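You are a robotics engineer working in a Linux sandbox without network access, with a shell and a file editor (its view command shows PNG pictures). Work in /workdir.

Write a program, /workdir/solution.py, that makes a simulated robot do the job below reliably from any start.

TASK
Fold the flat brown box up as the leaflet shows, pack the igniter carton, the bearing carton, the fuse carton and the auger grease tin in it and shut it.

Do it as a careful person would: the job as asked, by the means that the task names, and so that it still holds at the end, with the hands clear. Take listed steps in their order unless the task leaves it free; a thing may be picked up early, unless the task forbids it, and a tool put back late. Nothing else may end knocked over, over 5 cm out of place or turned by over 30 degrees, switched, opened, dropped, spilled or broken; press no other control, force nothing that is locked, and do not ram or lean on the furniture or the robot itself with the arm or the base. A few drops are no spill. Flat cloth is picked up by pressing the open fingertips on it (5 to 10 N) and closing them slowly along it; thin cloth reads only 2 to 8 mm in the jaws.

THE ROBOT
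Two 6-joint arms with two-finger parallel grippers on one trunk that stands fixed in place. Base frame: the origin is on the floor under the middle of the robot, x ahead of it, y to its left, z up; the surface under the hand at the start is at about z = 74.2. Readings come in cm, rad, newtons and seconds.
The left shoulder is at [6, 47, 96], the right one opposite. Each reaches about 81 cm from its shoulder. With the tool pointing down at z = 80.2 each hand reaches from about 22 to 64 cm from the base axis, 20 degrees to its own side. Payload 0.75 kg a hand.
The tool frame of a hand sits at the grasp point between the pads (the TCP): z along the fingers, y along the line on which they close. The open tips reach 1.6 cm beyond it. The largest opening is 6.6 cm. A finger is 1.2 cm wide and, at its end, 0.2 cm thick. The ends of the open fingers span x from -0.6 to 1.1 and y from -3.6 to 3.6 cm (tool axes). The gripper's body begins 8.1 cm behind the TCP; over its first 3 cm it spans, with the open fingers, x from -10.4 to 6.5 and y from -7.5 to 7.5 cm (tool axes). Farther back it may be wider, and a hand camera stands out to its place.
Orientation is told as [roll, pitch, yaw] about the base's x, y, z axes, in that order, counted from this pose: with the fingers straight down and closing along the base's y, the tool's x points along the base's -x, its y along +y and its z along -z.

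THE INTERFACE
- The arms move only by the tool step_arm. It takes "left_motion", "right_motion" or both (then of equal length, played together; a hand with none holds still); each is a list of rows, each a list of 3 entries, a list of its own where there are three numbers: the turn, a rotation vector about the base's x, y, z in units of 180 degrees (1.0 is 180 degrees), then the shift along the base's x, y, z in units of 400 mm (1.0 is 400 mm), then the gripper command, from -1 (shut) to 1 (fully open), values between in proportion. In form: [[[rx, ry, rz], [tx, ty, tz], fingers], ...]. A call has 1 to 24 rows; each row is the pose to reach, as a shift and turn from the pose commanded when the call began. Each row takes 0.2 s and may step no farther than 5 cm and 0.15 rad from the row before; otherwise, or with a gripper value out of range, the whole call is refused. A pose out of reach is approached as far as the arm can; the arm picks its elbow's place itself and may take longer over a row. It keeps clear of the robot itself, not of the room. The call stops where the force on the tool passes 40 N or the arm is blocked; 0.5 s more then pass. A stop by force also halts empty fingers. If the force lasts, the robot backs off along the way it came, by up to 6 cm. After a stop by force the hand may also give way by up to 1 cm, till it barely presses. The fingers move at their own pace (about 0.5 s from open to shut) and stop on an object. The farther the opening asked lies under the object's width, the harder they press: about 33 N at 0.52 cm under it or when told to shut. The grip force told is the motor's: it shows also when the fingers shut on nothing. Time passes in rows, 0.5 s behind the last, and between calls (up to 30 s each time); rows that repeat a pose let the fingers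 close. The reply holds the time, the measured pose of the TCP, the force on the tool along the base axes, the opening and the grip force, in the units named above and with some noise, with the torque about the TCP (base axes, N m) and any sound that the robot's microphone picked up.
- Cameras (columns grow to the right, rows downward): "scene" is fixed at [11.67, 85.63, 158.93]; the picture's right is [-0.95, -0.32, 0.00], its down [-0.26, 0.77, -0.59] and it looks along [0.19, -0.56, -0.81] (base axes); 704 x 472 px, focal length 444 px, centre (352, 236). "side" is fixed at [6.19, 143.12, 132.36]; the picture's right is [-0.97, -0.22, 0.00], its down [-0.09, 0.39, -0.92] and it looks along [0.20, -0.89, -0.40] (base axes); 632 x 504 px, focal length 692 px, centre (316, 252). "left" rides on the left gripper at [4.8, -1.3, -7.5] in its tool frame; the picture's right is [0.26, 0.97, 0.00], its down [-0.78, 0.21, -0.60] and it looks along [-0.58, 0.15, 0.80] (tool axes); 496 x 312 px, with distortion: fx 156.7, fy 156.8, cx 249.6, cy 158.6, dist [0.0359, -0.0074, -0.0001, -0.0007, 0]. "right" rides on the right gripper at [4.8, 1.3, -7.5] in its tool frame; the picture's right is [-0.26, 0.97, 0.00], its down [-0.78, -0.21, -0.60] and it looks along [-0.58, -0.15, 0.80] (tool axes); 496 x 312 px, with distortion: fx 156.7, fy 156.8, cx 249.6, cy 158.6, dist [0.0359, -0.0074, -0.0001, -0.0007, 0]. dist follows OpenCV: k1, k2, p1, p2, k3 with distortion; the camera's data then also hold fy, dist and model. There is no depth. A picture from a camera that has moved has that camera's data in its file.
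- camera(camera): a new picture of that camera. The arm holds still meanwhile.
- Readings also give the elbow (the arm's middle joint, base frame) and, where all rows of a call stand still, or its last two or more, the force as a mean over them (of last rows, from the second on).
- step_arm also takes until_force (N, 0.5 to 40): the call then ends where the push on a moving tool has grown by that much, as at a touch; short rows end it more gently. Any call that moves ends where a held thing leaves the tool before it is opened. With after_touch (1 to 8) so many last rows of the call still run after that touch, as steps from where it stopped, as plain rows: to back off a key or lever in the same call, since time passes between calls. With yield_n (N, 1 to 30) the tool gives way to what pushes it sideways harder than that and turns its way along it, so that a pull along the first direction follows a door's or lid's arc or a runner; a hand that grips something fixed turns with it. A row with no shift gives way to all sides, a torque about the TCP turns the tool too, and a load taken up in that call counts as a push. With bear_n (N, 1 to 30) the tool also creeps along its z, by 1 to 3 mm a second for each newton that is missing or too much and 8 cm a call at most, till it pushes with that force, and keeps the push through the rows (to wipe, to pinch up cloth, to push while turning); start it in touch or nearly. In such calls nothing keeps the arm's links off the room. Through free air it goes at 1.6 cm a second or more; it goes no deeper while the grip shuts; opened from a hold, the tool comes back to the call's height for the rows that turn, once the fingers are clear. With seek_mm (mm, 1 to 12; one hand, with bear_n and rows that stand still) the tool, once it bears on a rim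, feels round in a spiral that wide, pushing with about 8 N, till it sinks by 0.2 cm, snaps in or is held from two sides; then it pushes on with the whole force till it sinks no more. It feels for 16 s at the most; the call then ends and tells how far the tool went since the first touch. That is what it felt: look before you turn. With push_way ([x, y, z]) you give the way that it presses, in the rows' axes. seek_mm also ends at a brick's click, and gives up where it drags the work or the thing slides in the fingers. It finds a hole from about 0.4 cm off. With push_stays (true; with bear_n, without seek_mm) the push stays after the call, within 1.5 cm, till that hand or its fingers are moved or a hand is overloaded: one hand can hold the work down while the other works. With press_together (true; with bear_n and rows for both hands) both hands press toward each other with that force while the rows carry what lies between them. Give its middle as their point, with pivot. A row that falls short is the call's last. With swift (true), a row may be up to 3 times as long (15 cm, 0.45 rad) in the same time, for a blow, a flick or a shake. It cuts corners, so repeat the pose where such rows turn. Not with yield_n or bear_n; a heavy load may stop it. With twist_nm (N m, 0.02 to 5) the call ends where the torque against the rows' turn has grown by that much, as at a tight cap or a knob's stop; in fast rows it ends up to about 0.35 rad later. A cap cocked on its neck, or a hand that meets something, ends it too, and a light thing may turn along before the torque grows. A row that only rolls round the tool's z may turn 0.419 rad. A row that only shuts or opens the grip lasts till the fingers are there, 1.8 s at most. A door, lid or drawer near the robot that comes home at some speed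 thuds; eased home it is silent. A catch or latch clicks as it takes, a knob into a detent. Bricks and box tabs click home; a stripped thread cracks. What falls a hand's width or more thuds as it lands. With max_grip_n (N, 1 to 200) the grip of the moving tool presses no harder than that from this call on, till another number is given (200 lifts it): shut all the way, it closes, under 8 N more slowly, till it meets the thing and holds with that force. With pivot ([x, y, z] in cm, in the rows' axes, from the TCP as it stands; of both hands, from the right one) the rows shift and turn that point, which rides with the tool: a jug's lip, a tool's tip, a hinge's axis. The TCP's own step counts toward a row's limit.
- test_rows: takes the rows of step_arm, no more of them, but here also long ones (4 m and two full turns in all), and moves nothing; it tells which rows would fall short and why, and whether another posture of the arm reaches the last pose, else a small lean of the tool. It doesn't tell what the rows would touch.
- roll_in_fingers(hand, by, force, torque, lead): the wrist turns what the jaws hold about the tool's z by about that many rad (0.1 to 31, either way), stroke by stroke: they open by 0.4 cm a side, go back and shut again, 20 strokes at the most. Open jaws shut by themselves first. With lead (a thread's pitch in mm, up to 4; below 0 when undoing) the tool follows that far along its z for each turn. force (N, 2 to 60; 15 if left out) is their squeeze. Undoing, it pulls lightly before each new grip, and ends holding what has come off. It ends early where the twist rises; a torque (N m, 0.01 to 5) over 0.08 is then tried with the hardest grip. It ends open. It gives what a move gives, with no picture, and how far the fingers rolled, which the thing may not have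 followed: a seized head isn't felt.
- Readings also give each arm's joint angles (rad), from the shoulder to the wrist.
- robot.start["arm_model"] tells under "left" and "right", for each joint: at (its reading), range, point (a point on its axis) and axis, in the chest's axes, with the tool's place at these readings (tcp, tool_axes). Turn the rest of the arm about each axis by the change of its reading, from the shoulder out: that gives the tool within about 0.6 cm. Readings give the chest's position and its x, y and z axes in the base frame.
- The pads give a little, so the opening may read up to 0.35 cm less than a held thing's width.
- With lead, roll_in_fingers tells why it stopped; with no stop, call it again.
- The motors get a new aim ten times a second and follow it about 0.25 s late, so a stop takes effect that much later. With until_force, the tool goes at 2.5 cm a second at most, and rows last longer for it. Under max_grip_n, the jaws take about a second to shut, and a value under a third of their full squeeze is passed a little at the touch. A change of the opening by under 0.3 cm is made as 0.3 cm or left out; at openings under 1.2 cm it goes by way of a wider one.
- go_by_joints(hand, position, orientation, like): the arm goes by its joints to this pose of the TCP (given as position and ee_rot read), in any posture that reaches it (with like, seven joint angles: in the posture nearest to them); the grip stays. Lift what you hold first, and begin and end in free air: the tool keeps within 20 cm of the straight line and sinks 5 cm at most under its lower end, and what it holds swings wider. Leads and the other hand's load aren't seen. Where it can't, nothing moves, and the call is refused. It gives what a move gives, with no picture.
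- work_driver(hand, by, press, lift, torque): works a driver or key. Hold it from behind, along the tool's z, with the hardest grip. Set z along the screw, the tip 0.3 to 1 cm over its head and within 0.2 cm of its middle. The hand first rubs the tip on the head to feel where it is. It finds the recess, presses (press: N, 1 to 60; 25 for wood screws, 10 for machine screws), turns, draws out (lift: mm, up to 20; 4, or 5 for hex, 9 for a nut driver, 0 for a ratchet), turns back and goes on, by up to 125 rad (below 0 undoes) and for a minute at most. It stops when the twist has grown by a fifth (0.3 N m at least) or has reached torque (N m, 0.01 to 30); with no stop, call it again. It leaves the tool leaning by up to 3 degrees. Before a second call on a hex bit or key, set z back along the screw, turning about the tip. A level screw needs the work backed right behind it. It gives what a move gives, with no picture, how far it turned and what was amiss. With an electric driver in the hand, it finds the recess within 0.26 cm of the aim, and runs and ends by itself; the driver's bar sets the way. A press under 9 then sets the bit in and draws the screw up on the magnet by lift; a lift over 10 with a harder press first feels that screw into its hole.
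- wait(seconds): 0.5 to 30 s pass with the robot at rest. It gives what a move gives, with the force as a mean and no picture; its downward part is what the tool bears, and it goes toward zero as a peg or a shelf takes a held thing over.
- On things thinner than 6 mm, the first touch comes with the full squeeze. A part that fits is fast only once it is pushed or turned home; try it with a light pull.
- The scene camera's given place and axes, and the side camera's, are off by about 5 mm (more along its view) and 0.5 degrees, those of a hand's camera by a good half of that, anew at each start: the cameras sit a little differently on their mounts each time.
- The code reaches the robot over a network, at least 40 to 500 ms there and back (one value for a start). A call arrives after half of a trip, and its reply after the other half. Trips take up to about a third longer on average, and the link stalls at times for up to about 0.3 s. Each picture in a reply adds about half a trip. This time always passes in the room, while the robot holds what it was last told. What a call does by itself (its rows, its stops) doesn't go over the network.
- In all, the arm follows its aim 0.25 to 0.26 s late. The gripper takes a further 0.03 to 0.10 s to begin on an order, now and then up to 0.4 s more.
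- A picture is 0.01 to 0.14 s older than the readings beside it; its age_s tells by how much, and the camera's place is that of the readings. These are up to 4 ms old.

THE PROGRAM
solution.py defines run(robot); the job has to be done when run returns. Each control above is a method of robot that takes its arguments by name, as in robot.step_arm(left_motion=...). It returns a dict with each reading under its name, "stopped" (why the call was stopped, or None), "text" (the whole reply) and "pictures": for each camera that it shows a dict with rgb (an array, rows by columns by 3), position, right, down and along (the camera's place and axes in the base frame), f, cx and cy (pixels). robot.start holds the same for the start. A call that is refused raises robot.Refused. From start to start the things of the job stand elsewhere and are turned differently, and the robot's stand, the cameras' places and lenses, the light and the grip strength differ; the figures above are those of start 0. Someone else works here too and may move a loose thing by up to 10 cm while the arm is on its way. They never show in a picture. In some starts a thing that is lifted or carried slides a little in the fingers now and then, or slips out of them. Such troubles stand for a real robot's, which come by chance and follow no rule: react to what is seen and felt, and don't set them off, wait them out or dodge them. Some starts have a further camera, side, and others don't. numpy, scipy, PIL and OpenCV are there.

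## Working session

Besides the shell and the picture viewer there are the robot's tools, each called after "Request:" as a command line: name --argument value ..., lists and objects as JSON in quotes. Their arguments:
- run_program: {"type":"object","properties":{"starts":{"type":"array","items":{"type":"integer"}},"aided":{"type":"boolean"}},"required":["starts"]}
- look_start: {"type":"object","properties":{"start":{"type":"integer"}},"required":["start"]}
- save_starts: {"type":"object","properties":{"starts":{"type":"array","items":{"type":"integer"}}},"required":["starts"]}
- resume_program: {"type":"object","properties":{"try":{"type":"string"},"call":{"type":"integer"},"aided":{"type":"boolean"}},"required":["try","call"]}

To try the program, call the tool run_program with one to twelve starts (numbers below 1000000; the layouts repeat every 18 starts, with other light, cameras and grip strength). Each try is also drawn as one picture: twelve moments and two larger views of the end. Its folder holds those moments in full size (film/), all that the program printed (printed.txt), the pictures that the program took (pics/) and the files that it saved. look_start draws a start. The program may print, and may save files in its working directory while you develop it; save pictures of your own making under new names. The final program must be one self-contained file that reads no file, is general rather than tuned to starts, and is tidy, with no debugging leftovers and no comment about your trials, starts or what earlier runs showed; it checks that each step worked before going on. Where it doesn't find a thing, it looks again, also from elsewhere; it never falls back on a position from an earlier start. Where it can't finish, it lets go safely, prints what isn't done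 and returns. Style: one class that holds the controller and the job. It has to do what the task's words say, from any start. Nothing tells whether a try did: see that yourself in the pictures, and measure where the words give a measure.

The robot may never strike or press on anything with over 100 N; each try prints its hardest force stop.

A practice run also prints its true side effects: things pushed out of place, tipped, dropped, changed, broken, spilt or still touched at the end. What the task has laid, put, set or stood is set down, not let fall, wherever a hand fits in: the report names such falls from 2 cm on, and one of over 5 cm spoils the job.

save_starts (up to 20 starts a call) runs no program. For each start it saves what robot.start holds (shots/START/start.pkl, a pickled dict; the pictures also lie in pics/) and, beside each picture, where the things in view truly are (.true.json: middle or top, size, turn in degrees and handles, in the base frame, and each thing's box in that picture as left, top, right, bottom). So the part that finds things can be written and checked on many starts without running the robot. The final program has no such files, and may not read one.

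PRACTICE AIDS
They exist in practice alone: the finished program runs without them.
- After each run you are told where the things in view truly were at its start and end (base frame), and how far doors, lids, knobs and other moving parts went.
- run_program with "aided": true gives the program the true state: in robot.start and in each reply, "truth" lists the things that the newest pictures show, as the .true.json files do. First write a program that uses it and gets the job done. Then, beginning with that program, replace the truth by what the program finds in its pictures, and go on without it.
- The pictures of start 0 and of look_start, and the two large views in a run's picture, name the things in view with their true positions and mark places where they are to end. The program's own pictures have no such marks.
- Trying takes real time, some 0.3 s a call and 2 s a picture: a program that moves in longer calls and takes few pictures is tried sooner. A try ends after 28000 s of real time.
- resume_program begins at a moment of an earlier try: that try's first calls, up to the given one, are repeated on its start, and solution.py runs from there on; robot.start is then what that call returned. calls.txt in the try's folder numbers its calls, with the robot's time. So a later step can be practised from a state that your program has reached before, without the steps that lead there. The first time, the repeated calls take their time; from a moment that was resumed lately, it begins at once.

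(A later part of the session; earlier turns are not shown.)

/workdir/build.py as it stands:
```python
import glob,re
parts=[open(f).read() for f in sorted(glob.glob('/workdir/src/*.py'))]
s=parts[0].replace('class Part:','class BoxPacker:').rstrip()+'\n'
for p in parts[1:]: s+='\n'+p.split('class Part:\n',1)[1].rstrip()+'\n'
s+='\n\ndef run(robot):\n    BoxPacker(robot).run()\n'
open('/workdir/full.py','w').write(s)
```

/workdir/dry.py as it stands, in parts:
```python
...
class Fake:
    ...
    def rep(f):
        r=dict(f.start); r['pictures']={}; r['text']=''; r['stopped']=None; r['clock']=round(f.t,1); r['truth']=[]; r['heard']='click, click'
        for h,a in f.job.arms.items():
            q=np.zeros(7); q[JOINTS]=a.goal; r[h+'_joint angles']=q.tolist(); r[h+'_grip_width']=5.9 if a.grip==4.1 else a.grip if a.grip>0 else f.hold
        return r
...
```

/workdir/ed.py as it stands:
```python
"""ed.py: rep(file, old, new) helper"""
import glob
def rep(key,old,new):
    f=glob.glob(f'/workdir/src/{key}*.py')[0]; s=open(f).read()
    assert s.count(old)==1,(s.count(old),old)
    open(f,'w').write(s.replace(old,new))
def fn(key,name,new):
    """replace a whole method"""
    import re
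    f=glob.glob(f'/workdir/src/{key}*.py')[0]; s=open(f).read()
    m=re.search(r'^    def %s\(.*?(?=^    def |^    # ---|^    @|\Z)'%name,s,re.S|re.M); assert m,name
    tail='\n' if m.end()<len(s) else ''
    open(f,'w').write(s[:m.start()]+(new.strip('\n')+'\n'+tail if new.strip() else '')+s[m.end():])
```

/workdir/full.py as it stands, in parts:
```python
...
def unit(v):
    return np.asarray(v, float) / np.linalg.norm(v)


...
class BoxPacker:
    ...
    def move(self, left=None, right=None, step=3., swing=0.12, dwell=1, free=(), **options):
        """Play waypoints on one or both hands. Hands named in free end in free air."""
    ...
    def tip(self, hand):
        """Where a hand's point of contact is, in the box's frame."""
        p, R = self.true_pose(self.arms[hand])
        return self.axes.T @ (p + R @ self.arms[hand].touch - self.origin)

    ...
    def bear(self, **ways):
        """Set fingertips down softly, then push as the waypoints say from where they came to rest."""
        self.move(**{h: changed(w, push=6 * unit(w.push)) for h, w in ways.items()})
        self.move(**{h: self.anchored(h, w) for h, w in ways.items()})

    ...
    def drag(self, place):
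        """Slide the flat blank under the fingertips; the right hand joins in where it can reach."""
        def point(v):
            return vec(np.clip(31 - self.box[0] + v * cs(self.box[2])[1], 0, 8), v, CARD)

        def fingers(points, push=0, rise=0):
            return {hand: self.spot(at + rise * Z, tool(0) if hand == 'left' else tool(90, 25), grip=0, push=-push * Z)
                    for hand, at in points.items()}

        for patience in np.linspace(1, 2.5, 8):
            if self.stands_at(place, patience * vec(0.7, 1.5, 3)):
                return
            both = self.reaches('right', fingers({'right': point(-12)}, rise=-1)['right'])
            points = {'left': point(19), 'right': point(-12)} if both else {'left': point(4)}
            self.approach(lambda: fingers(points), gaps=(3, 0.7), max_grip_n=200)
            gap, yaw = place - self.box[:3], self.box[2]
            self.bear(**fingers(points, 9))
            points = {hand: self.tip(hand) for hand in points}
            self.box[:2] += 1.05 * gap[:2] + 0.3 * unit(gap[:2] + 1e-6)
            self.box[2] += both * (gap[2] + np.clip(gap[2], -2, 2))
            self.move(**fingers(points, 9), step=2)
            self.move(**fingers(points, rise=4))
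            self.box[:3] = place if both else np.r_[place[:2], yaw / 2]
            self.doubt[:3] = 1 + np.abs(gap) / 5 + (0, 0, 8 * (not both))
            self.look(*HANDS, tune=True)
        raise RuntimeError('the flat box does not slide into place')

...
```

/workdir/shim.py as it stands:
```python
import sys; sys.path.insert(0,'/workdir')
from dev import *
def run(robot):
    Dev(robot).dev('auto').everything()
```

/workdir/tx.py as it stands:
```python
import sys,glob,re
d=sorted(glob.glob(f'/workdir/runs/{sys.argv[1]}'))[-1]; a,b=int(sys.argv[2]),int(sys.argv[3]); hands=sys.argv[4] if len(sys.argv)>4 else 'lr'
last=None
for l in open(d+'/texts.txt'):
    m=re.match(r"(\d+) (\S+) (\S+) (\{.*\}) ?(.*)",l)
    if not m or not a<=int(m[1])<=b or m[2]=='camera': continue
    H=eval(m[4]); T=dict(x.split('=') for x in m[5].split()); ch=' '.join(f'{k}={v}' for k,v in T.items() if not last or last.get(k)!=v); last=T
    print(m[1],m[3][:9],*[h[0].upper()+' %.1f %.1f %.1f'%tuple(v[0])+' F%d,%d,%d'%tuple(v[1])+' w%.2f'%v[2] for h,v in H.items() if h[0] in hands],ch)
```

Request:
run_program --starts '[141,151,145,144,149,152]' --aided true

```text
start 141: the program ran to its end; ended at 306 s after 221 calls; force stops 0; side effects: none; picture: runs/096_start141/film.png
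truly, at the start (base frame, cm): flat brown box middle [30.1, 15.9, 74.3], turned -20.0 degrees; igniter carton middle [30.1, -29.9, 75.3], turned -5.0 degrees; flat brown box inside top [30.2, 16.1, 74.5], turned -20.0 degrees; bearing carton middle [48.4, -15.2, 75.2], turned -91.0 degrees; fuse carton middle [33.4, -21.0, 75.2], turned 32.0 degrees; auger grease tin middle [26.5, -9.1, 75.3], turned 95.0 degrees; flat brown box right side middle [42.0, 11.6, 74.3], turned to 0.0 degrees (shut 90.0, open 0.0); flat brown box front wall middle [26.1, 5.0, 74.3], turned to -0.0 degrees (shut 90.0, open 0.0); flat brown box right front ear middle [37.9, 0.6, 74.3], turned to -0.0 degrees (shut 90.0, open 0.0); flat brown box wall top middle [25.2, 2.4, 74.3], turned to -0.0 degrees (shut 90.0, open 0.0); flat brown box inner wall middle [24.2, -0.2, 74.3], turned to 0.0 degrees (shut 90.0, open 0.0); flat brown box right back ear middle [46.0, 22.5, 74.3], turned to 0.0 degrees (shut 90.0, open 0.0); flat brown box back wall middle [34.1, 26.8, 74.3], turned to -0.0 degrees (shut 90.0, open 0.0); flat brown box left side middle [18.3, 20.3, 74.3], turned to 0.0 degrees (shut 90.0, open 0.0); flat brown box left back ear middle [22.3, 31.1, 74.3], turned to 0.0 degrees (shut 90.0, open 0.0); flat brown box lid middle [38.0, 37.3, 74.3], turned to 0.0 degrees (shut 90.0, open 0.0)
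truly, at the end (base frame, cm): flat brown box middle [41.0, 3.1, 74.4], turned 8.0 degrees; igniter carton middle [30.1, -29.9, 75.3], turned -5.0 degrees; flat brown box inside top [40.9, 3.2, 74.5], turned 8.0 degrees; bearing carton middle [26.7, -36.2, 75.2], turned -90.0 degrees; fuse carton middle [26.7, -23.1, 75.2], turned 0.0 degrees; auger grease tin middle [34.5, -23.3, 75.3], turned 105.0 degrees; flat brown box left front ear middle [31.7, -10.0, 76.8], turned to -12.5 degrees (shut 90.0, open 0.0); flat brown box right back ear middle [50.3, 15.9, 76.8], turned to -14.6 degrees (shut 90.0, open 0.0); flat brown box front wall middle [42.5, -8.5, 74.4], turned to 0.0 degrees (shut 90.0, open 0.0); flat brown box wall top middle [42.9, -11.2, 74.4], turned to 0.1 degrees (shut 90.0, open 0.0); flat brown box back wall middle [39.4, 14.6, 74.3], turned to -0.0 degrees (shut 90.0, open 0.0); flat brown box inner wall middle [43.3, -13.9, 74.4], turned to -0.0 degrees (shut 90.0, open 0.0); flat brown box lid middle [37.9, 25.6, 74.3], turned to -0.0 degrees (shut 90.0, open 0.0); flat brown box left back ear middle [28.6, 13.0, 76.8], turned to -12.4 degrees (shut 90.0, open 0.0); flat brown box left side middle [30.8, 1.7, 76.8], turned to 86.9 degrees (shut 90.0, open 0.0); flat brown box right front ear middle [53.4, -7.0, 76.8], turned to -14.6 degrees (shut 90.0, open 0.0)
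truly, parts that move: flat brown box right side turns from 90 (shut) to 0 (open) degrees: 0 at the start, 0 to 147.5 on the way, 87.6 at the end; flat brown box front wall turns from 90 (shut) to 0 (open) degrees: -0 at the start, -0 to 0.1 on the way, 0 at the end; flat brown box right front ear turns from 90 (shut) to 0 (open) degrees: -0 at the start, -31.2 to -0 on the way, -14.6 at the end; flat brown box wall top turns from 90 (shut) to 0 (open) degrees: -0 at the start, -0 to 0.1 on the way, 0.1 at the end; flat brown box inner wall turns from 90 (shut) to 0 (open) degrees: 0 at the start, 0 to 0 on the way, -0 at the end; flat brown box right back ear turns from 90 (shut) to 0 (open) degrees: 0 at the start, -31.2 to 0 on the way, -14.6 at the end; flat brown box back wall turns from 90 (shut) to 0 (open) degrees: -0 at the start, -0 to 0.1 on the way, -0 at the end; flat brown box left side turns from 90 (shut) to 0 (open) degrees: 0 at the start, 0 to 146.3 on the way, 86.9 at the end

start 151: the program ran to its end; ended at 360 s after 219 calls; force stops 0; side effects: none; picture: runs/096_start151/film.png
truly, at the start (base frame, cm): flat brown box middle [30.8, 24.1, 74.3], turned 9.0 degrees; igniter carton middle [30.9, -3.2, 75.3], turned -84.0 degrees; flat brown box inside top [30.7, 24.2, 74.5], turned 9.0 degrees; bearing carton middle [33.1, -21.1, 75.2], turned -47.0 degrees; fuse carton middle [42.0, -1.7, 75.2], turned 94.0 degrees; auger grease tin middle [39.0, -10.4, 75.3], turned 59.0 degrees; flat brown box right side middle [43.2, 26.1, 74.3], turned to 0.0 degrees (shut 90.0, open 0.0); box leaflet middle [62.1, 31.1, 87.5], turned -88.0 degrees; flat brown box right back ear middle [41.3, 37.5, 74.3], turned to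 0.0 degrees (shut 90.0, open 0.0); flat brown box right front ear middle [45.1, 14.5, 74.3], turned to -0.0 degrees (shut 90.0, open 0.0); flat brown box back wall middle [28.9, 35.5, 74.3], turned to -0.0 degrees (shut 90.0, open 0.0); flat brown box front wall middle [32.7, 12.6, 74.3], turned to -0.0 degrees (shut 90.0, open 0.0); flat brown box wall top middle [33.1, 9.8, 74.3], turned to -0.0 degrees (shut 90.0, open 0.0); flat brown box right lid wing middle [38.4, 48.7, 74.3], turned to 0.0 degrees (shut 90.0, open 0.0); flat brown box inner wall middle [33.6, 7.1, 74.3], turned to 0.0 degrees (shut 90.0, open 0.0); flat brown box lid middle [27.0, 46.5, 74.3], turned to 0.0 degrees (shut 90.0, open 0.0)
truly, at the end (base frame, cm): flat brown box middle [40.9, 3.2, 74.4], turned 7.0 degrees; igniter carton middle [37.7, -23.1, 75.3], turned -180.0 degrees; flat brown box inside top [40.9, 3.3, 74.5], turned 7.0 degrees; bearing carton middle [27.6, -23.3, 75.2], turned 1.0 degrees; fuse carton middle [34.4, -29.9, 75.2], turned 91.0 degrees; auger grease tin middle [27.5, -30.8, 75.3], turned 49.0 degrees; flat brown box left front ear middle [31.7, -9.8, 76.8], turned to -11.6 degrees (shut 90.0, open 0.0); flat brown box right back ear middle [50.2, 16.0, 76.8], turned to -12.8 degrees (shut 90.0, open 0.0); flat brown box back wall middle [39.4, 14.7, 74.3], turned to -0.0 degrees (shut 90.0, open 0.0); flat brown box front wall middle [42.4, -8.4, 74.4], turned to 0.0 degrees (shut 90.0, open 0.0); flat brown box wall top middle [42.8, -11.1, 74.4], turned to -0.1 degrees (shut 90.0, open 0.0); flat brown box inner wall middle [43.1, -13.8, 74.4], turned to 0.1 degrees (shut 90.0, open 0.0); flat brown box left back ear middle [28.7, 13.2, 76.8], turned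 to -11.6 degrees (shut 90.0, open 0.0); flat brown box lid middle [38.0, 25.7, 74.3], turned to 0.0 degrees (shut 90.0, open 0.0); flat brown box right front ear middle [53.3, -7.0, 76.8], turned to -12.8 degrees (shut 90.0, open 0.0); flat brown box left side middle [30.7, 1.8, 76.8], turned to 86.6 degrees (shut 90.0, open 0.0)
truly, parts that move: flat brown box right side turns from 90 (shut) to 0 (open) degrees: 0 at the start, 0 to 146.7 on the way, 87.2 at the end; flat brown box right back ear turns from 90 (shut) to 0 (open) degrees: 0 at the start, -27.9 to 0 on the way, -12.8 at the end; flat brown box right front ear turns from 90 (shut) to 0 (open) degrees: -0 at the start, -27.9 to -0 on the way, -12.8 at the end; flat brown box back wall turns from 90 (shut) to 0 (open) degrees: -0 at the start, -0.3 to -0 on the way, -0 at the end; flat brown box front wall turns from 90 (shut) to 0 (open) degrees: -0 at the start, -0 to 0.2 on the way, 0 at the end; flat brown box wall top turns from 90 (shut) to 0 (open) degrees: -0 at the start, -0.1 to 0.1 on the way, -0.1 at the end; flat brown box right lid wing turns from 90 (shut) to 0 (open) degrees: 0 at the start, 0 to 0.1 on the way, 0.1 at the end; flat brown box inner wall turns from 90 (shut) to 0 (open) degrees: 0 at the start, 0 to 0.1 on the way, 0.1 at the end

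start 145: the program ran to its end; ended at 354 s after 194 calls; force stops 0; side effects: none; picture: runs/096_start145/film.png
truly, at the start (base frame, cm): flat brown box middle [43.3, 11.5, 74.3], turned 9.0 degrees; igniter carton middle [39.8, -28.2, 75.3], turned 156.0 degrees; flat brown box inside top [43.2, 11.7, 74.5], turned 9.0 degrees; bearing carton middle [59.5, -22.8, 75.2], turned 118.0 degrees; fuse carton middle [44.1, -19.2, 75.2], turned -176.0 degrees; auger grease tin middle [36.7, -40.7, 75.3], turned -98.0 degrees; flat brown box left front ear middle [32.8, -2.1, 74.3], turned to -0.0 degrees (shut 90.0, open 0.0); flat brown box left side middle [30.8, 9.5, 74.3], turned to 0.0 degrees (shut 90.0, open 0.0); flat brown box front wall middle [45.2, 0.1, 74.3], turned to -0.0 degrees (shut 90.0, open 0.0); flat brown box wall top middle [45.6, -2.7, 74.3], turned to -0.0 degrees (shut 90.0, open 0.0); flat brown box inner wall middle [46.1, -5.4, 74.3], turned to 0.0 degrees (shut 90.0, open 0.0); flat brown box left back ear middle [28.9, 20.9, 74.3], turned to 0.0 degrees (shut 90.0, open 0.0); flat brown box back wall middle [41.3, 23.0, 74.3], turned to -0.0 degrees (shut 90.0, open 0.0); flat brown box right front ear middle [57.6, 2.0, 74.3], turned to -0.0 degrees (shut 90.0, open 0.0); flat brown box right side middle [55.7, 13.6, 74.3], turned to 0.0 degrees (shut 90.0, open 0.0); flat brown box left lid wing middle [28.0, 32.4, 74.3], turned to 0.0 degrees (shut 90.0, open 0.0)
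truly, at the end (base frame, cm): flat brown box middle [39.9, 5.5, 74.4], turned 0.0 degrees; igniter carton middle [39.8, -28.2, 75.3], turned 156.0 degrees; flat brown box inside top [39.9, 5.7, 74.5], turned 0.0 degrees; bearing carton middle [59.5, -22.8, 75.2], turned 118.0 degrees; fuse carton middle [27.1, -22.8, 75.2], turned -179.0 degrees; auger grease tin middle [36.7, -40.7, 75.3], turned -98.0 degrees; flat brown box wall top middle [40.0, -8.9, 74.4], turned to 0.1 degrees (shut 90.0, open 0.0); flat brown box front wall middle [40.0, -6.1, 74.4], turned to 0.1 degrees (shut 90.0, open 0.0); flat brown box left front ear middle [28.8, -6.1, 76.7], turned to -17.8 degrees (shut 90.0, open 0.0); flat brown box back wall middle [39.9, 17.1, 74.4], turned to 0.0 degrees (shut 90.0, open 0.0); flat brown box inner wall middle [40.0, -11.7, 74.4], turned to -0.0 degrees (shut 90.0, open 0.0); flat brown box right back ear middle [50.8, 17.0, 76.8], turned to -12.9 degrees (shut 90.0, open 0.0); flat brown box right front ear middle [50.9, -6.1, 76.8], turned to -12.9 degrees (shut 90.0, open 0.0); flat brown box left back ear middle [28.8, 16.9, 76.7], turned to -17.8 degrees (shut 90.0, open 0.0); flat brown box lid middle [39.9, 28.2, 74.4], turned to -0.0 degrees (shut 90.0, open 0.0); flat brown box left side middle [29.7, 5.5, 76.8], turned to 86.7 degrees (shut 90.0, open 0.0)
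truly, parts that move: flat brown box left front ear turns from 90 (shut) to 0 (open) degrees: -0 at the start, -40.5 to 0.1 on the way, -17.8 at the end; flat brown box left side turns from 90 (shut) to 0 (open) degrees: 0 at the start, 0 to 149.8 on the way, 86.7 at the end; flat brown box front wall turns from 90 (shut) to 0 (open) degrees: -0 at the start, -0 to 0.3 on the way, 0.1 at the end; flat brown box wall top turns from 90 (shut) to 0 (open) degrees: -0 at the start, -0 to 0.1 on the way, 0.1 at the end; flat brown box inner wall turns from 90 (shut) to 0 (open) degrees: 0 at the start, 0 to 0 on the way, -0 at the end; flat brown box left back ear turns from 90 (shut) to 0 (open) degrees: 0 at the start, -40.5 to 0 on the way, -17.8 at the end; flat brown box back wall turns from 90 (shut) to 0 (open) degrees: -0 at the start, -0.2 to 0.1 on the way, 0 at the end; flat brown box right front ear turns from 90 (shut) to 0 (open) degrees: -0 at the start, -27.9 to -0 on the way, -12.9 at the end

start 144: the program ran to its end; ended at 449 s after 327 calls; force stops 1, the hardest at 40 N; side effects: none; picture: runs/096_start144/film.png
truly, at the start (base frame, cm): flat brown box middle [31.2, 32.9, 74.3], turned -3.0 degrees; igniter carton middle [24.9, -4.1, 75.3], turned -105.0 degrees; flat brown box inside top [31.2, 33.0, 74.5], turned -3.0 degrees; bearing carton middle [33.6, -17.2, 75.2], turned 5.0 degrees; fuse carton middle [45.9, 7.3, 75.2], turned 137.0 degrees; auger grease tin middle [47.9, -8.9, 75.3], turned 30.0 degrees; flat brown box right front ear middle [43.2, 20.5, 74.3], turned to -0.0 degrees (shut 90.0, open 0.0); flat brown box front wall middle [30.7, 21.2, 74.3], turned to -0.0 degrees (shut 90.0, open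 0.0); flat brown box right side middle [43.8, 32.2, 74.3], turned to 0.0 degrees (shut 90.0, open 0.0); flat brown box wall top middle [30.5, 18.5, 74.3], turned to -0.0 degrees (shut 90.0, open 0.0); flat brown box inner wall middle [30.4, 15.7, 74.3], turned to 0.0 degrees (shut 90.0, open 0.0); flat brown box right back ear middle [44.4, 43.8, 74.3], turned to 0.0 degrees (shut 90.0, open 0.0); flat brown box left front ear middle [18.1, 21.7, 74.3], turned to -0.0 degrees (shut 90.0, open 0.0); box leaflet middle [66.6, 29.3, 87.5], turned -101.0 degrees; flat brown box back wall middle [31.8, 44.5, 74.3], turned to -0.0 degrees (shut 90.0, open 0.0); flat brown box left side middle [18.6, 33.5, 74.3], turned to 0.0 degrees (shut 90.0, open 0.0)
truly, at the end (base frame, cm): flat brown box middle [40.1, 5.7, 74.4], turned 1.0 degrees; igniter carton middle [46.0, -22.4, 75.3], turned -180.0 degrees; flat brown box inside top [40.1, 5.9, 74.5], turned 1.0 degrees; bearing carton middle [27.6, -22.4, 75.2], turned 0.0 degrees; fuse carton middle [55.7, -22.2, 75.2], turned 91.0 degrees; auger grease tin middle [35.1, -22.2, 75.3], turned 25.0 degrees; flat brown box left front ear middle [29.2, -6.1, 76.8], turned to -17.8 degrees (shut 90.0, open 0.0); flat brown box front wall middle [40.3, -5.9, 74.4], turned to 0.0 degrees (shut 90.0, open 0.0); flat brown box wall top middle [40.3, -8.7, 74.4], turned to 0.1 degrees (shut 90.0, open 0.0); flat brown box back wall middle [39.9, 17.3, 74.3], turned to -0.0 degrees (shut 90.0, open 0.0); flat brown box inner wall middle [40.4, -11.5, 74.4], turned to 0.0 degrees (shut 90.0, open 0.0); flat brown box right back ear middle [50.7, 17.4, 76.8], turned to -11.4 degrees (shut 90.0, open 0.0); flat brown box left back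 ear middle [28.8, 16.9, 76.8], turned to -17.8 degrees (shut 90.0, open 0.0); flat brown box right front ear middle [51.2, -5.8, 76.8], turned to -11.4 degrees (shut 90.0, open 0.0); flat brown box lid middle [39.7, 28.4, 74.3], turned to -0.0 degrees (shut 90.0, open 0.0); flat brown box left side middle [29.9, 5.5, 76.8], turned to 88.5 degrees (shut 90.0, open 0.0)
truly, parts that move: flat brown box right front ear turns from 90 (shut) to 0 (open) degrees: -0 at the start, -25.7 to 0.2 on the way, -11.4 at the end; flat brown box front wall turns from 90 (shut) to 0 (open) degrees: -0 at the start, -0 to 0.7 on the way, 0 at the end; flat brown box right side turns from 90 (shut) to 0 (open) degrees: 0 at the start, 0 to 145.4 on the way, 86.4 at the end; flat brown box wall top turns from 90 (shut) to 0 (open) degrees: -0 at the start, -0 to 0.1 on the way, 0.1 at the end; flat brown box inner wall turns from 90 (shut) to 0 (open) degrees: 0 at the start, 0 to 0 on the way, 0 at the end; flat brown box right back ear turns from 90 (shut) to 0 (open) degrees: 0 at the start, -25.7 to 0.3 on the way, -11.4 at the end; flat brown box left front ear turns from 90 (shut) to 0 (open) degrees: -0 at the start, -37.4 to -0 on the way, -17.8 at the end; flat brown box back wall turns from 90 (shut) to 0 (open) degrees: -0 at the start, -0 to 0.8 on the way, -0 at the end

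start 149: the program ran to its end; ended at 385 s after 267 calls; force stops 0; side effects: none; picture: runs/096_start149/film.png
truly, at the start (base frame, cm): flat brown box middle [47.6, 28.1, 74.3], turned 20.0 degrees; igniter carton middle [39.0, -0.2, 75.3], turned 118.0 degrees; flat brown box inside top [47.6, 28.2, 74.5], turned 20.0 degrees; bearing carton middle [51.8, -13.1, 75.2], turned 29.0 degrees; fuse carton middle [27.9, -6.9, 75.2], turned 99.0 degrees; auger grease tin middle [50.7, -1.6, 75.3], turned -59.0 degrees; socket holder middle [47.0, -81.5, 75.6], turned -90.0 degrees; flat brown box left side middle [35.8, 23.8, 74.3], turned to 0.0 degrees (shut 90.0, open 0.0); flat brown box left back ear middle [31.9, 34.7, 74.3], turned to 0.0 degrees (shut 90.0, open 0.0); flat brown box left front ear middle [39.8, 12.8, 74.3], turned to -0.0 degrees (shut 90.0, open 0.0); flat brown box back wall middle [43.7, 39.0, 74.3], turned to -0.0 degrees (shut 90.0, open 0.0); flat brown box front wall middle [51.6, 17.1, 74.3], turned to -0.0 degrees (shut 90.0, open 0.0); flat brown box wall top middle [52.5, 14.5, 74.3], turned to -0.0 degrees (shut 90.0, open 0.0); flat brown box inner wall middle [53.5, 11.9, 74.3], turned to 0.0 degrees (shut 90.0, open 0.0); flat brown box right side middle [59.5, 32.4, 74.3], turned to 0.0 degrees (shut 90.0, open 0.0); flat brown box left lid wing middle [28.9, 45.8, 74.3], turned to 0.0 degrees (shut 90.0, open 0.0)
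truly, at the end (base frame, cm): flat brown box middle [39.7, 5.0, 74.4], turned -1.0 degrees; igniter carton middle [39.6, -28.9, 75.3], turned -179.0 degrees; flat brown box inside top [39.7, 5.2, 74.5], turned -1.0 degrees; bearing carton middle [27.4, -22.9, 75.2], turned 90.0 degrees; fuse carton middle [27.1, -29.5, 75.2], turned -1.0 degrees; auger grease tin middle [35.1, -23.0, 75.3], turned -170.0 degrees; flat brown box front wall middle [39.5, -6.6, 74.4], turned to 0.0 degrees (shut 90.0, open 0.0); flat brown box wall top middle [39.5, -9.4, 74.4], turned to 0.1 degrees (shut 90.0, open 0.0); flat brown box left front ear middle [27.9, -6.1, 76.9], turned to -33.7 degrees (shut 90.0, open 0.0); flat brown box back wall middle [39.8, 16.7, 74.4], turned to -0.0 degrees (shut 90.0, open 0.0); flat brown box inner wall middle [39.5, -12.1, 74.4], turned to -0.0 degrees (shut 90.0, open 0.0); flat brown box right front ear middle [50.3, -6.8, 76.8], turned to -8.8 degrees (shut 90.0, open 0.0); flat brown box right back ear middle [50.5, 16.4, 76.8], turned to -8.8 degrees (shut 90.0, open 0.0); flat brown box left back ear middle [28.2, 16.3, 76.9], turned to -33.7 degrees (shut 90.0, open 0.0); flat brown box lid middle [39.9, 27.8, 74.3], turned to -0.0 degrees (shut 90.0, open 0.0); flat brown box left side middle [29.6, 5.2, 76.8], turned to 92.5 degrees (shut 90.0, open 0.0)
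truly, parts that move: flat brown box left side turns from 90 (shut) to 0 (open) degrees: 0 at the start, 0 to 157.2 on the way, 92.5 at the end; flat brown box left back ear turns from 90 (shut) to 0 (open) degrees: 0 at the start, -66.4 to 0.2 on the way, -33.7 at the end; flat brown box left front ear turns from 90 (shut) to 0 (open) degrees: -0 at the start, -66.4 to -0 on the way, -33.7 at the end; flat brown box back wall turns from 90 (shut) to 0 (open) degrees: -0 at the start, -0.1 to 0.1 on the way, -0 at the end; flat brown box front wall turns from 90 (shut) to 0 (open) degrees: -0 at the start, -0 to 0.1 on the way, 0 at the end; flat brown box wall top turns from 90 (shut) to 0 (open) degrees: -0 at the start, -0 to 0.1 on the way, 0.1 at the end; flat brown box inner wall turns from 90 (shut) to 0 (open) degrees: 0 at the start, 0 to 0 on the way, -0 at the end; flat brown box right side turns from 90 (shut) to 0 (open) degrees: 0 at the start, 0 to 144.6 on the way, 85.7 at the end

start 152: the program ran to its end; ended at 442 s after 233 calls; force stops 0; side effects: none; picture: runs/096_start152/film.png
truly, at the start (base frame, cm): flat brown box middle [28.5, 28.2, 74.3], turned 4.0 degrees; igniter carton middle [29.8, -0.2, 75.3], turned 6.0 degrees; flat brown box inside top [28.5, 28.4, 74.5], turned 4.0 degrees; bearing carton middle [24.4, -9.7, 75.2], turned -98.0 degrees; fuse carton middle [40.3, -20.4, 75.2], turned -111.0 degrees; auger grease tin middle [44.3, 0.4, 75.3], turned 168.0 degrees; flat brown box right back ear middle [40.1, 40.7, 74.3], turned to 0.0 degrees (shut 90.0, open 0.0); flat brown box right side middle [41.1, 29.2, 74.3], turned to 0.0 degrees (shut 90.0, open 0.0); box leaflet middle [64.6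, 27.3, 87.5], turned -103.0 degrees; flat brown box right lid wing middle [38.3, 52.1, 74.3], turned to 0.0 degrees (shut 90.0, open 0.0); flat brown box back wall middle [27.6, 39.8, 74.3], turned to -0.0 degrees (shut 90.0, open 0.0); flat brown box inner wall middle [29.8, 11.1, 74.3], turned to 0.0 degrees (shut 90.0, open 0.0); flat brown box right front ear middle [42.0, 17.5, 74.3], turned to -0.0 degrees (shut 90.0, open 0.0); flat brown box lid middle [26.7, 50.9, 74.3], turned to 0.0 degrees (shut 90.0, open 0.0); flat brown box wall top middle [29.6, 13.8, 74.3], turned to -0.0 degrees (shut 90.0, open 0.0); flat brown box front wall middle [29.4, 16.6, 74.3], turned to -0.0 degrees (shut 90.0, open 0.0)
truly, at the end (base frame, cm): flat brown box middle [40.7, 5.0, 74.4], turned 3.0 degrees; igniter carton middle [38.7, -23.1, 75.3], turned 0.0 degrees; flat brown box inside top [40.7, 5.2, 74.5], turned 3.0 degrees; bearing carton middle [27.3, -29.5, 75.2], turned 179.0 degrees; fuse carton middle [27.3, -23.1, 75.2], turned 180.0 degrees; auger grease tin middle [34.1, -29.6, 75.3], turned -112.0 degrees; flat brown box left front ear middle [30.1, -7.1, 76.8], turned to -18.6 degrees (shut 90.0, open 0.0); flat brown box wall top middle [41.4, -9.4, 74.4], turned to 0.1 degrees (shut 90.0, open 0.0); flat brown box right back ear middle [51.3, 16.9, 76.8], turned to -21.3 degrees (shut 90.0, open 0.0); flat brown box front wall middle [41.2, -6.6, 74.4], turned to 0.0 degrees (shut 90.0, open 0.0); flat brown box back wall middle [40.2, 16.6, 74.3], turned to -0.0 degrees (shut 90.0, open 0.0); flat brown box inner wall middle [41.5, -12.1, 74.4], turned to -0.0 degrees (shut 90.0, open 0.0); flat brown box left back ear middle [29.1, 15.9, 76.8],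 turned to -18.5 degrees (shut 90.0, open 0.0); flat brown box lid middle [39.7, 27.7, 74.3], turned to -0.0 degrees (shut 90.0, open 0.0); flat brown box right front ear middle [52.5, -6.0, 76.8], turned to -21.2 degrees (shut 90.0, open 0.0); flat brown box left side middle [30.5, 4.5, 76.8], turned to 88.2 degrees (shut 90.0, open 0.0)
truly, parts that move: flat brown box right back ear turns from 90 (shut) to 0 (open) degrees: 0 at the start, -44.5 to 0.1 on the way, -21.3 at the end; flat brown box right side turns from 90 (shut) to 0 (open) degrees: 0 at the start, 0 to 150.8 on the way, 89.5 at the end; flat brown box right lid wing turns from 90 (shut) to 0 (open) degrees: 0 at the start, 0 to 0.1 on the way, 0.1 at the end; flat brown box back wall turns from 90 (shut) to 0 (open) degrees: -0 at the start, -0 to -0 on the way, -0 at the end; flat brown box inner wall turns from 90 (shut) to 0 (open) degrees: 0 at the start, 0 to 0 on the way, -0 at the end; flat brown box right front ear turns from 90 (shut) to 0 (open) degrees: -0 at the start, -44.6 to -0 on the way, -21.2 at the end; flat brown box lid turns from 90 (shut) to 0 (open) degrees: 0 at the start, 0 to 0 on the way, -0 at the end; flat brown box wall top turns from 90 (shut) to 0 (open) degrees: -0 at the start, -0 to 0.1 on the way, 0.1 at the end
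```

```bash
cd /workdir; cp safe_4.py solution.py; cat > sides.sh <<'E'
for d in runs/$1_*; do echo "$(basename $d) drags=$(grep -c '^#[0-9]* drag' $d/log.txt) $(grep -E ' (break_side|sweep_side) |TROUBLE|FAILED' $d/log.txt | sed -E 's/^#[0-9]+ (b|s)[a-z_]+ .*q=[0-9.]+/\1/; s/ [fn][FB]E=[^ ]+//g; s/^TROUBLE ([0-9]+) (.{30}).*/T\1(\2)/; s/ [A-Z]+=[^ ]+//g' | tr '\n' '|')"; done | cut -c1-300
E
bash sides.sh 096; grep -h '^#[0-9]* drag' runs/096_*/log.txt | cut -c1-40
```

```text
096_start141 drags=2 b fS=17|s fS=89|b nS=18|s nS=88|
096_start144 drags=2 T81(stopped in row 8 (left hand): )|b fS=9|b|b fS=30|s fS=88|b nS=18|s nS=88|
096_start145 drags=2 b fS=12|s fS=89|b nS=18|s nS=88|
096_start149 drags=3 b fS=13|s fS=88|b nS=18|s nS=84~8(88)|s|
096_start151 drags=1 b fS=16|s fS=89|b nS=15~4(18?)|s nS=87|
096_start152 drags=2 b fS=19|s fS=91|b nS=19|s nS=88|
#62 drag 31.8 9.0 -7.5 e[0.2 0.1 0.6] q=
#76 drag 32.3 7.3 -1.9 e[0.2 0.1 0.2] q=
#104 drag 32.0 9.9 -1.0 e[-0.3 -0.5 -0.2
#118 drag 32.4 7.5 0.1 e[-0.3 -0.6 -0.2]
#38 drag 35.1 7.7 4.4 e[ 0.  -0.3 -0.4] 
#52 drag 33.4 7.3 1.7 e[ 0.  -0.3 -0.2] 
#74 drag 37.6 12.9 16.3 e[0.2 0.  0.2] q
#88 drag 34.3 7.8 3.9 e[ 0.1  0.1 -0.1] 
#102 drag 33.0 7.2 0.4 e[0.1 0.1 0.1] q=
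#74 drag 33.2 8.3 -2.3 e[-0.3  0.2 -0.5]
#76 drag 31.5 9.6 -0.9 e[-0.5  0.   0.2]
#90 drag 31.7 7.6 0.2 e[-0.5  0.1  0.2] 
```

```bash
cd /workdir; python3 tx.py 096_start144 76 82; grep -B1 -A1 "^TROUBLE" runs/096_start144/log.txt | cut -c1-200;  for d in runs/083_* runs/095_*; do echo -n "$(basename $d | cut -c10-)=$(grep -c '^#[0-9]* drag' $d/log.txt) "; done; echo; python3 tx.py 096_start149 64 70; python3 tx.py 096_start141 52 58
```

```text
78 play L 0.2 4.0 1.1 F2,-1,2 w0.00 R 27.3 -54.1 9.8 F2,2,-2 w6.60 x=31.2 y=32.9 yaw=-2.93
79 play L -0.0 4.1 0.5 F-3,2,23 w0.00 R 27.3 -54.1 9.9 F2,-1,-1 w6.60 
80 play L -0.1 4.1 0.5 F3,-2,4 w0.00 R 27.3 -54.1 9.9 F2,1,-1 w6.60 
81 play L -1.6 19.8 0.5 F2,-5,6 w0.07 R 24.2 -27.5 10.0 F1,0,1 w6.60 x=32.2 y=23.7
82 play L -1.3 19.8 1.2 F0,1,-3 w1.60 R 24.2 -27.5 10.0 F1,0,0 w6.60 
   >> 81 stopped in row 8 (left hand): the force on the tool passed its limit at 40 N (the readings are from after the stop); the commanded pose is now the measured one
TROUBLE 81 stopped in row 8 (left hand): the force on the tool passed its limit at 40 N (the readings ['<lambda>:1797', 'drag:1247', 'move:341', 'play:66', 'play:384'] x=32.2 y=23.7 yaw=-2.93
#90 recover 32.0 23.2 -3.4 e[-0.2 -0.5 -0.5] q=0.99
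127=3 130=2 131=3 132=1 133=1 134=1 135=2 136=2 137=1 138=0 139=3 140=1 141=1 145=3 149=2 150=1 151=1 
65 play L 0.1 4.0 1.1 F0,0,2 w0.00 R -28.1 -50.9 9.9 F2,0,-1 w6.60 x=47.6 y=28.1 yaw=19.9
66 play L -0.1 4.1 0.3 F-1,2,20 w0.00 R -28.1 -50.9 9.9 F1,0,-2 w6.60 
67 play L -0.1 4.1 0.3 F0,1,14 w0.00 R -28.0 -50.9 9.9 F2,1,-2 w6.60 
68 play L 0.6 4.4 0.3 F0,8,12 w0.00 R -5.2 -35.6 10.0 F1,1,-2 w6.60 x=37.5 y=12.9 yaw=16.1
69 play L -0.0 4.0 4.2 F0,0,-2 w0.00 R -5.2 -35.6 10.0 F2,1,-2 w6.60 x=37.4
70 play L 2.7 14.7 21.7 F4,-2,0 w6.60 R -2.6 -11.3 22.5 F1,2,-1 w6.60 
53 play L -0.0 19.1 1.0 F0,0,2 w0.00 R 5.0 -12.0 1.1 F-2,-4,1 w0.00 x=30.1 y=15.9 yaw=-19.9
54 play L -0.1 19.1 0.4 F-1,1,20 w0.00 R 5.0 -12.0 0.5 F1,-2,15 w0.00 
55 play L -0.1 19.1 0.4 F2,-3,5 w0.00 R 5.0 -11.9 0.6 F0,0,8 w0.00 
56 play L 0.3 19.4 0.5 F1,6,11 w0.00 R 4.6 -12.0 0.4 F-4,-2,4 w0.00 x=31.6 y=9 yaw=-8.02
57 play L -0.1 19.0 4.2 F0,1,-3 w0.00 R 5.2 -12.0 4.7 F0,-1,-3 w0.00 y=8.9
58 play L 0.1 15.1 21.7 F0,-1,-2 w6.58 R -0.9 -12.0 22.0 F0,-1,-3 w6.61 
```

```bash
cd /workdir; python3 - <<'E'
from ed import *
rep('4','''            self.bear(**fingers(points, 9))
            points = {hand: self.tip(hand) for hand in points}
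            self.box[:2] += 1.05 * gap[:2] + 0.3 * unit(gap[:2] + 1e-6)
            self.box[2] += both * (gap[2] + np.clip(gap[2], -2, 2))
            self.move(**fingers(points, 9), step=2)
''','''            self.bear(**fingers(points, 10))
            points = {hand: self.tip(hand) for hand in points}
            way = np.r_[1.05 * gap[:2] + 0.3 * unit(gap[:2] + 1e-6), both * (gap[2] + np.clip(gap[2], -2, 2))]
            stages = int(np.linalg.norm(way[:2]) / 5) + 1
            for _ in range(stages):
                self.box[:3] += way / stages
                self.move(**fingers(points, 10), step=1.5, dwell=0)
                for hand, at in points.items():
                    at[2] = self.tip(hand)[2] - 0.03
''')
rep('4','''        """Slide the flat blank under the fingertips; the right hand joins in where it can reach."""''','''        """Slide the flat blank under the fingertips, feeling its height anew on the way; both hands if they reach."""''')
E
python3 build.py; awk 'length>120' full.py; cp shim.py solution.py; timeout 500 python3 dry.py 4 r12 2>&1 | tail -3 | cut -c1-100
```

```text
  > beari [ 51. -25.   0.] -> [5.9 3.7 0. ] right (0, 12, 0)
== pack calls 389 pics 244 clock 748 r j2<52 j3>59 j5>30 j4<17 j6<68 l j2<-10 j3>109 j5>72 j4<25 j6<
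== shut calls 407 pics 255 clock 793 l j2<34 j3>89 j5>30 j4<79 j6<140 r j2<31 j3>64 j5>28 j4<94 j6<5
```

Request:
run_program --starts '[151,153,154,155,156,157,158,159,160,161,162,169]' --aided true

```text
start 151: the program ran to its end; ended at 1032 s after 660 calls; force stops 0; side effects: none; picture: runs/097_start151/film.png
truly, at the start (base frame, cm): flat brown box middle [30.8, 24.1, 74.3], turned 9.0 degrees; igniter carton middle [30.9, -3.2, 75.3], turned -84.0 degrees; flat brown box inside top [30.7, 24.2, 74.5], turned 9.0 degrees; bearing carton middle [33.1, -21.1, 75.2], turned -47.0 degrees; fuse carton middle [42.0, -1.7, 75.2], turned 94.0 degrees; auger grease tin middle [39.0, -10.4, 75.3], turned 59.0 degrees; flat brown box right side middle [43.2, 26.1, 74.3], turned to 0.0 degrees (shut 90.0, open 0.0); box leaflet middle [62.1, 31.1, 87.5], turned -88.0 degrees; flat brown box right back ear middle [41.3, 37.5, 74.3], turned to 0.0 degrees (shut 90.0, open 0.0); flat brown box right front ear middle [45.1, 14.5, 74.3], turned to -0.0 degrees (shut 90.0, open 0.0); flat brown box back wall middle [28.9, 35.5, 74.3], turned to -0.0 degrees (shut 90.0, open 0.0); flat brown box front wall middle [32.7, 12.6, 74.3], turned to -0.0 degrees (shut 90.0, open 0.0); flat brown box wall top middle [33.1, 9.8, 74.3], turned to -0.0 degrees (shut 90.0, open 0.0); flat brown box right lid wing middle [38.4, 48.7, 74.3], turned to 0.0 degrees (shut 90.0, open 0.0); flat brown box inner wall middle [33.6, 7.1, 74.3], turned to 0.0 degrees (shut 90.0, open 0.0); flat brown box lid middle [27.0, 46.5, 74.3], turned to 0.0 degrees (shut 90.0, open 0.0)
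truly, at the end (base frame, cm): flat brown box inside top [35.0, -3.9, 74.5], turned -3.0 degrees; flat brown box wall top middle [34.5, -13.0, 79.3], turned to 83.2 degrees (shut 90.0, open 0.0); flat brown box front wall middle [34.5, -13.3, 76.8], turned to 89.5 degrees (shut 90.0, open 0.0); flat brown box inner wall middle [34.5, -12.6, 76.9], turned to 96.0 degrees (shut 90.0, open 0.0); flat brown box lid flap middle [34.6, -12.1, 76.7], turned to 85.5 degrees (shut 90.0, open 0.0); flat brown box back wall middle [35.4, 5.1, 76.8], turned to 87.6 degrees (shut 90.0, open 0.0); flat brown box lid middle [35.0, -3.4, 79.0], turned to 94.2 degrees (shut 90.0, open 0.0); flat brown box left lid wing middle [25.4, -3.2, 77.1], turned to 94.4 degrees (shut 90.0, open 0.0); flat brown box left side middle [24.8, -3.6, 76.8], turned to 90.3 degrees (shut 90.0, open 0.0); flat brown box right lid wing middle [44.5, -4.1, 77.1], turned to 93.7 degrees (shut 90.0, open 0.0); flat brown box right side middle [45.1, -4.6, 76.8], turned to 90.2 degrees (shut 90.0, open 0.0); box leaflet middle [62.1, 31.1, 87.5], turned -88.0 degrees
truly, parts that move: flat brown box right side turns from 90 (shut) to 0 (open) degrees: 0 at the start, 0 to 146.1 on the way, 90.2 at the end; flat brown box right back ear turns from 90 (shut) to 0 (open) degrees: 0 at the start, -27.5 to 163.8 on the way, 90 at the end; flat brown box right front ear turns from 90 (shut) to 0 (open) degrees: -0 at the start, -27.5 to 156.5 on the way, 89.6 at the end; flat brown box back wall turns from 90 (shut) to 0 (open) degrees: -0 at the start, -0.7 to 90.5 on the way, 87.6 at the end; flat brown box front wall turns from 90 (shut) to 0 (open) degrees: -0 at the start, -0 to 90.7 on the way, 89.5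 at the end; flat brown box wall top turns from 90 (shut) to 0 (open) degrees: -0 at the start, -0.1 to 98.3 on the way, 83.2 at the end; flat brown box right lid wing turns from 90 (shut) to 0 (open) degrees: 0 at the start, 0 to 172 on the way, 93.7 at the end; flat brown box inner wall turns from 90 (shut) to 0 (open) degrees: 0 at the start, 0 to 108.3 on the way, 96 at the end

start 153: the program ran to its end; ended at 857 s after 612 calls; force stops 0; side effects: none; picture: runs/097_start153/film.png
truly, at the start (base frame, cm): flat brown box middle [28.5, 15.0, 74.3], turned 23.0 degrees; igniter carton middle [35.4, -37.2, 75.3], turned 180.0 degrees; flat brown box inside top [28.4, 15.2, 74.5], turned 23.0 degrees; bearing carton middle [21.9, -25.7, 75.2], turned -153.0 degrees; fuse carton middle [43.8, -10.2, 75.2], turned 83.0 degrees; auger grease tin middle [25.2, -14.2, 75.3], turned -73.0 degrees; flat brown box front wall middle [33.0, 4.3, 74.3], turned to -0.0 degrees (shut 90.0, open 0.0); flat brown box wall top middle [34.0, 1.7, 74.3], turned to -0.0 degrees (shut 90.0, open 0.0); flat brown box left front ear middle [21.4, -0.7, 74.3], turned to -0.0 degrees (shut 90.0, open 0.0); flat brown box inner wall middle [35.1, -0.8, 74.3], turned to -0.0 degrees (shut 90.0, open 0.0); flat brown box left side middle [16.8, 10.2, 74.3], turned to 0.0 degrees (shut 90.0, open 0.0); flat brown box right front ear middle [44.6, 9.0, 74.3], turned to -0.0 degrees (shut 90.0, open 0.0); flat brown box right side middle [40.1, 19.9, 74.3], turned to 0.0 degrees (shut 90.0, open 0.0); flat brown box back wall middle [24.0, 25.8, 74.3], turned to -0.0 degrees (shut 90.0, open 0.0); flat brown box right back ear middle [35.7, 30.5, 74.3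], turned to 0.0 degrees (shut 90.0, open 0.0); box leaflet middle [60.7, 19.2, 87.5], turned -87.0 degrees
truly, at the end (base frame, cm): flat brown box middle [34.4, -3.9, 74.3], turned -4.0 degrees; flat brown box inside top [34.4, -3.8, 74.5], turned -4.0 degrees; flat brown box wall top middle [33.8, -12.8, 79.3], turned to 80.4 degrees (shut 90.0, open 0.0); flat brown box front wall middle [33.8, -13.1, 76.8], turned to 89.5 degrees (shut 90.0, open 0.0); flat brown box inner wall middle [33.8, -12.4, 77.0], turned to 98.6 degrees (shut 90.0, open 0.0); flat brown box lid flap middle [33.8, -11.9, 76.6], turned to 85.2 degrees (shut 90.0, open 0.0); flat brown box back wall middle [35.0, 5.3, 76.8], turned to 87.6 degrees (shut 90.0, open 0.0); flat brown box lid middle [34.4, -3.2, 78.9], turned to 94.6 degrees (shut 90.0, open 0.0); flat brown box left lid wing middle [24.8, -2.8, 77.0], turned to 93.1 degrees (shut 90.0, open 0.0); flat brown box left side middle [24.3, -3.3, 76.8], turned to 90.2 degrees (shut 90.0, open 0.0); flat brown box right lid wing middle [44.0, -4.1, 77.0], turned to 93.6 degrees (shut 90.0, open 0.0); flat brown box right side middle [44.5, -4.6, 76.8], turned to 90.3 degrees (shut 90.0, open 0.0); box leaflet middle [60.8, 19.3, 87.5], turned -87.0 degrees
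truly, parts that move: flat brown box front wall turns from 90 (shut) to 0 (open) degrees: -0 at the start, -1.7 to 90 on the way, 89.5 at the end; flat brown box wall top turns from 90 (shut) to 0 (open) degrees: -0 at the start, -0 to 97.1 on the way, 80.4 at the end; flat brown box left front ear turns from 90 (shut) to 0 (open) degrees: -0 at the start, -48.5 to 157.2 on the way, 89.6 at the end; flat brown box inner wall turns from 90 (shut) to 0 (open) degrees: -0 at the start, -0 to 109.9 on the way, 98.6 at the end; flat brown box left side turns from 90 (shut) to 0 (open) degrees: 0 at the start, 0 to 151.9 on the way, 90.2 at the end; flat brown box right front ear turns from 90 (shut) to 0 (open) degrees: -0 at the start, -27.9 to 157.8 on the way, 89.6 at the end; flat brown box right side turns from 90 (shut) to 0 (open) degrees: 0 at the start, 0 to 146.5 on the way, 90.3 at the end; flat brown box back wall turns from 90 (shut) to 0 (open) degrees: -0 at the start, -0.7 to 90.5 on the way, 87.6 at the end

start 154: the program ran to its end; ended at 1044 s after 614 calls; force stops 0; side effects: none; picture: runs/097_start154/film.png
truly, at the start (base frame, cm): flat brown box middle [38.1, 10.4, 74.3], turned 0.0 degrees; igniter carton middle [33.0, -20.9, 75.3], turned 33.0 degrees; flat brown box inside top [38.1, 10.6, 74.5], turned 0.0 degrees; bearing carton middle [33.4, -35.6, 75.2], turned -99.0 degrees; fuse carton middle [44.6, -30.0, 75.2], turned -36.0 degrees; auger grease tin middle [56.9, -8.2, 75.3], turned -125.0 degrees; flat brown box left front ear middle [25.6, -1.4, 74.3], turned to -0.0 degrees (shut 90.0, open 0.0); flat brown box left side middle [25.5, 10.3, 74.3], turned to 0.0 degrees (shut 90.0, open 0.0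); flat brown box front wall middle [38.2, -1.2, 74.3], turned to -0.0 degrees (shut 90.0, open 0.0); flat brown box wall top middle [38.2, -4.0, 74.3], turned to -0.0 degrees (shut 90.0, open 0.0); flat brown box inner wall middle [38.2, -6.7, 74.3], turned to 0.0 degrees (shut 90.0, open 0.0); flat brown box left back ear middle [25.4, 21.9, 74.3], turned to 0.0 degrees (shut 90.0, open 0.0); flat brown box back wall middle [38.0, 22.0, 74.3], turned to -0.0 degrees (shut 90.0, open 0.0); flat brown box right front ear middle [50.8, -1.3, 74.3], turned to -0.0 degrees (shut 90.0, open 0.0); flat brown box right side middle [50.7, 10.5, 74.3], turned to 0.0 degrees (shut 90.0, open 0.0); flat brown box right back ear middle [50.6, 22.1, 74.3], turned to 0.0 degrees (shut 90.0, open 0.0)
truly, at the end (base frame, cm): flat brown box inside top [34.3, -3.9, 74.5], turned -4.0 degrees; flat brown box wall top middle [33.7, -12.9, 79.3], turned to 84.2 degrees (shut 90.0, open 0.0); flat brown box front wall middle [33.7, -13.3, 76.8], turned to 89.4 degrees (shut 90.0, open 0.0); flat brown box inner wall middle [33.7, -12.6, 76.9], turned to 95.0 degrees (shut 90.0, open 0.0); flat brown box lid flap middle [33.8, -12.1, 76.6], turned to 85.2 degrees (shut 90.0, open 0.0); flat brown box back wall middle [34.8, 5.1, 76.8], turned to 87.6 degrees (shut 90.0, open 0.0); flat brown box lid middle [34.3, -3.4, 78.9], turned to 94.6 degrees (shut 90.0, open 0.0); flat brown box left lid wing middle [24.8, -3.1, 77.0], turned to 95.8 degrees (shut 90.0, open 0.0); flat brown box left side middle [24.1, -3.5, 76.8], turned to 90.3 degrees (shut 90.0, open 0.0); flat brown box right lid wing middle [44.0, -4.3, 77.0], turned to 87.9 degrees (shut 90.0, open 0.0); flat brown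 box right side middle [44.4, -4.7, 76.8], turned to 90.0 degrees (shut 90.0, open 0.0); box leaflet middle [65.6, 20.1, 87.5], turned -85.0 degrees
truly, parts that move: flat brown box left front ear turns from 90 (shut) to 0 (open) degrees: -0 at the start, -36 to 156.9 on the way, 89.6 at the end; flat brown box left side turns from 90 (shut) to 0 (open) degrees: 0 at the start, 0 to 148.5 on the way, 90.3 at the end; flat brown box front wall turns from 90 (shut) to 0 (open) degrees: -0 at the start, -0.9 to 90.5 on the way, 89.4 at the end; flat brown box wall top turns from 90 (shut) to 0 (open) degrees: -0 at the start, -0 to 97.5 on the way, 84.2 at the end; flat brown box inner wall turns from 90 (shut) to 0 (open) degrees: 0 at the start, 0 to 109.5 on the way, 95 at the end; flat brown box left back ear turns from 90 (shut) to 0 (open) degrees: 0 at the start, -36 to 161.9 on the way, 90 at the end; flat brown box back wall turns from 90 (shut) to 0 (open) degrees: -0 at the start, -0.8 to 90.5 on the way, 87.6 at the end; flat brown box right front ear turns from 90 (shut) to 0 (open) degrees: -0 at the start, -32.1 to 156.2 on the way, 89.6 at the end

start 155: the program ran to its end; ended at 1016 s after 630 calls; force stops 0; side effects: none; picture: runs/097_start155/film.png
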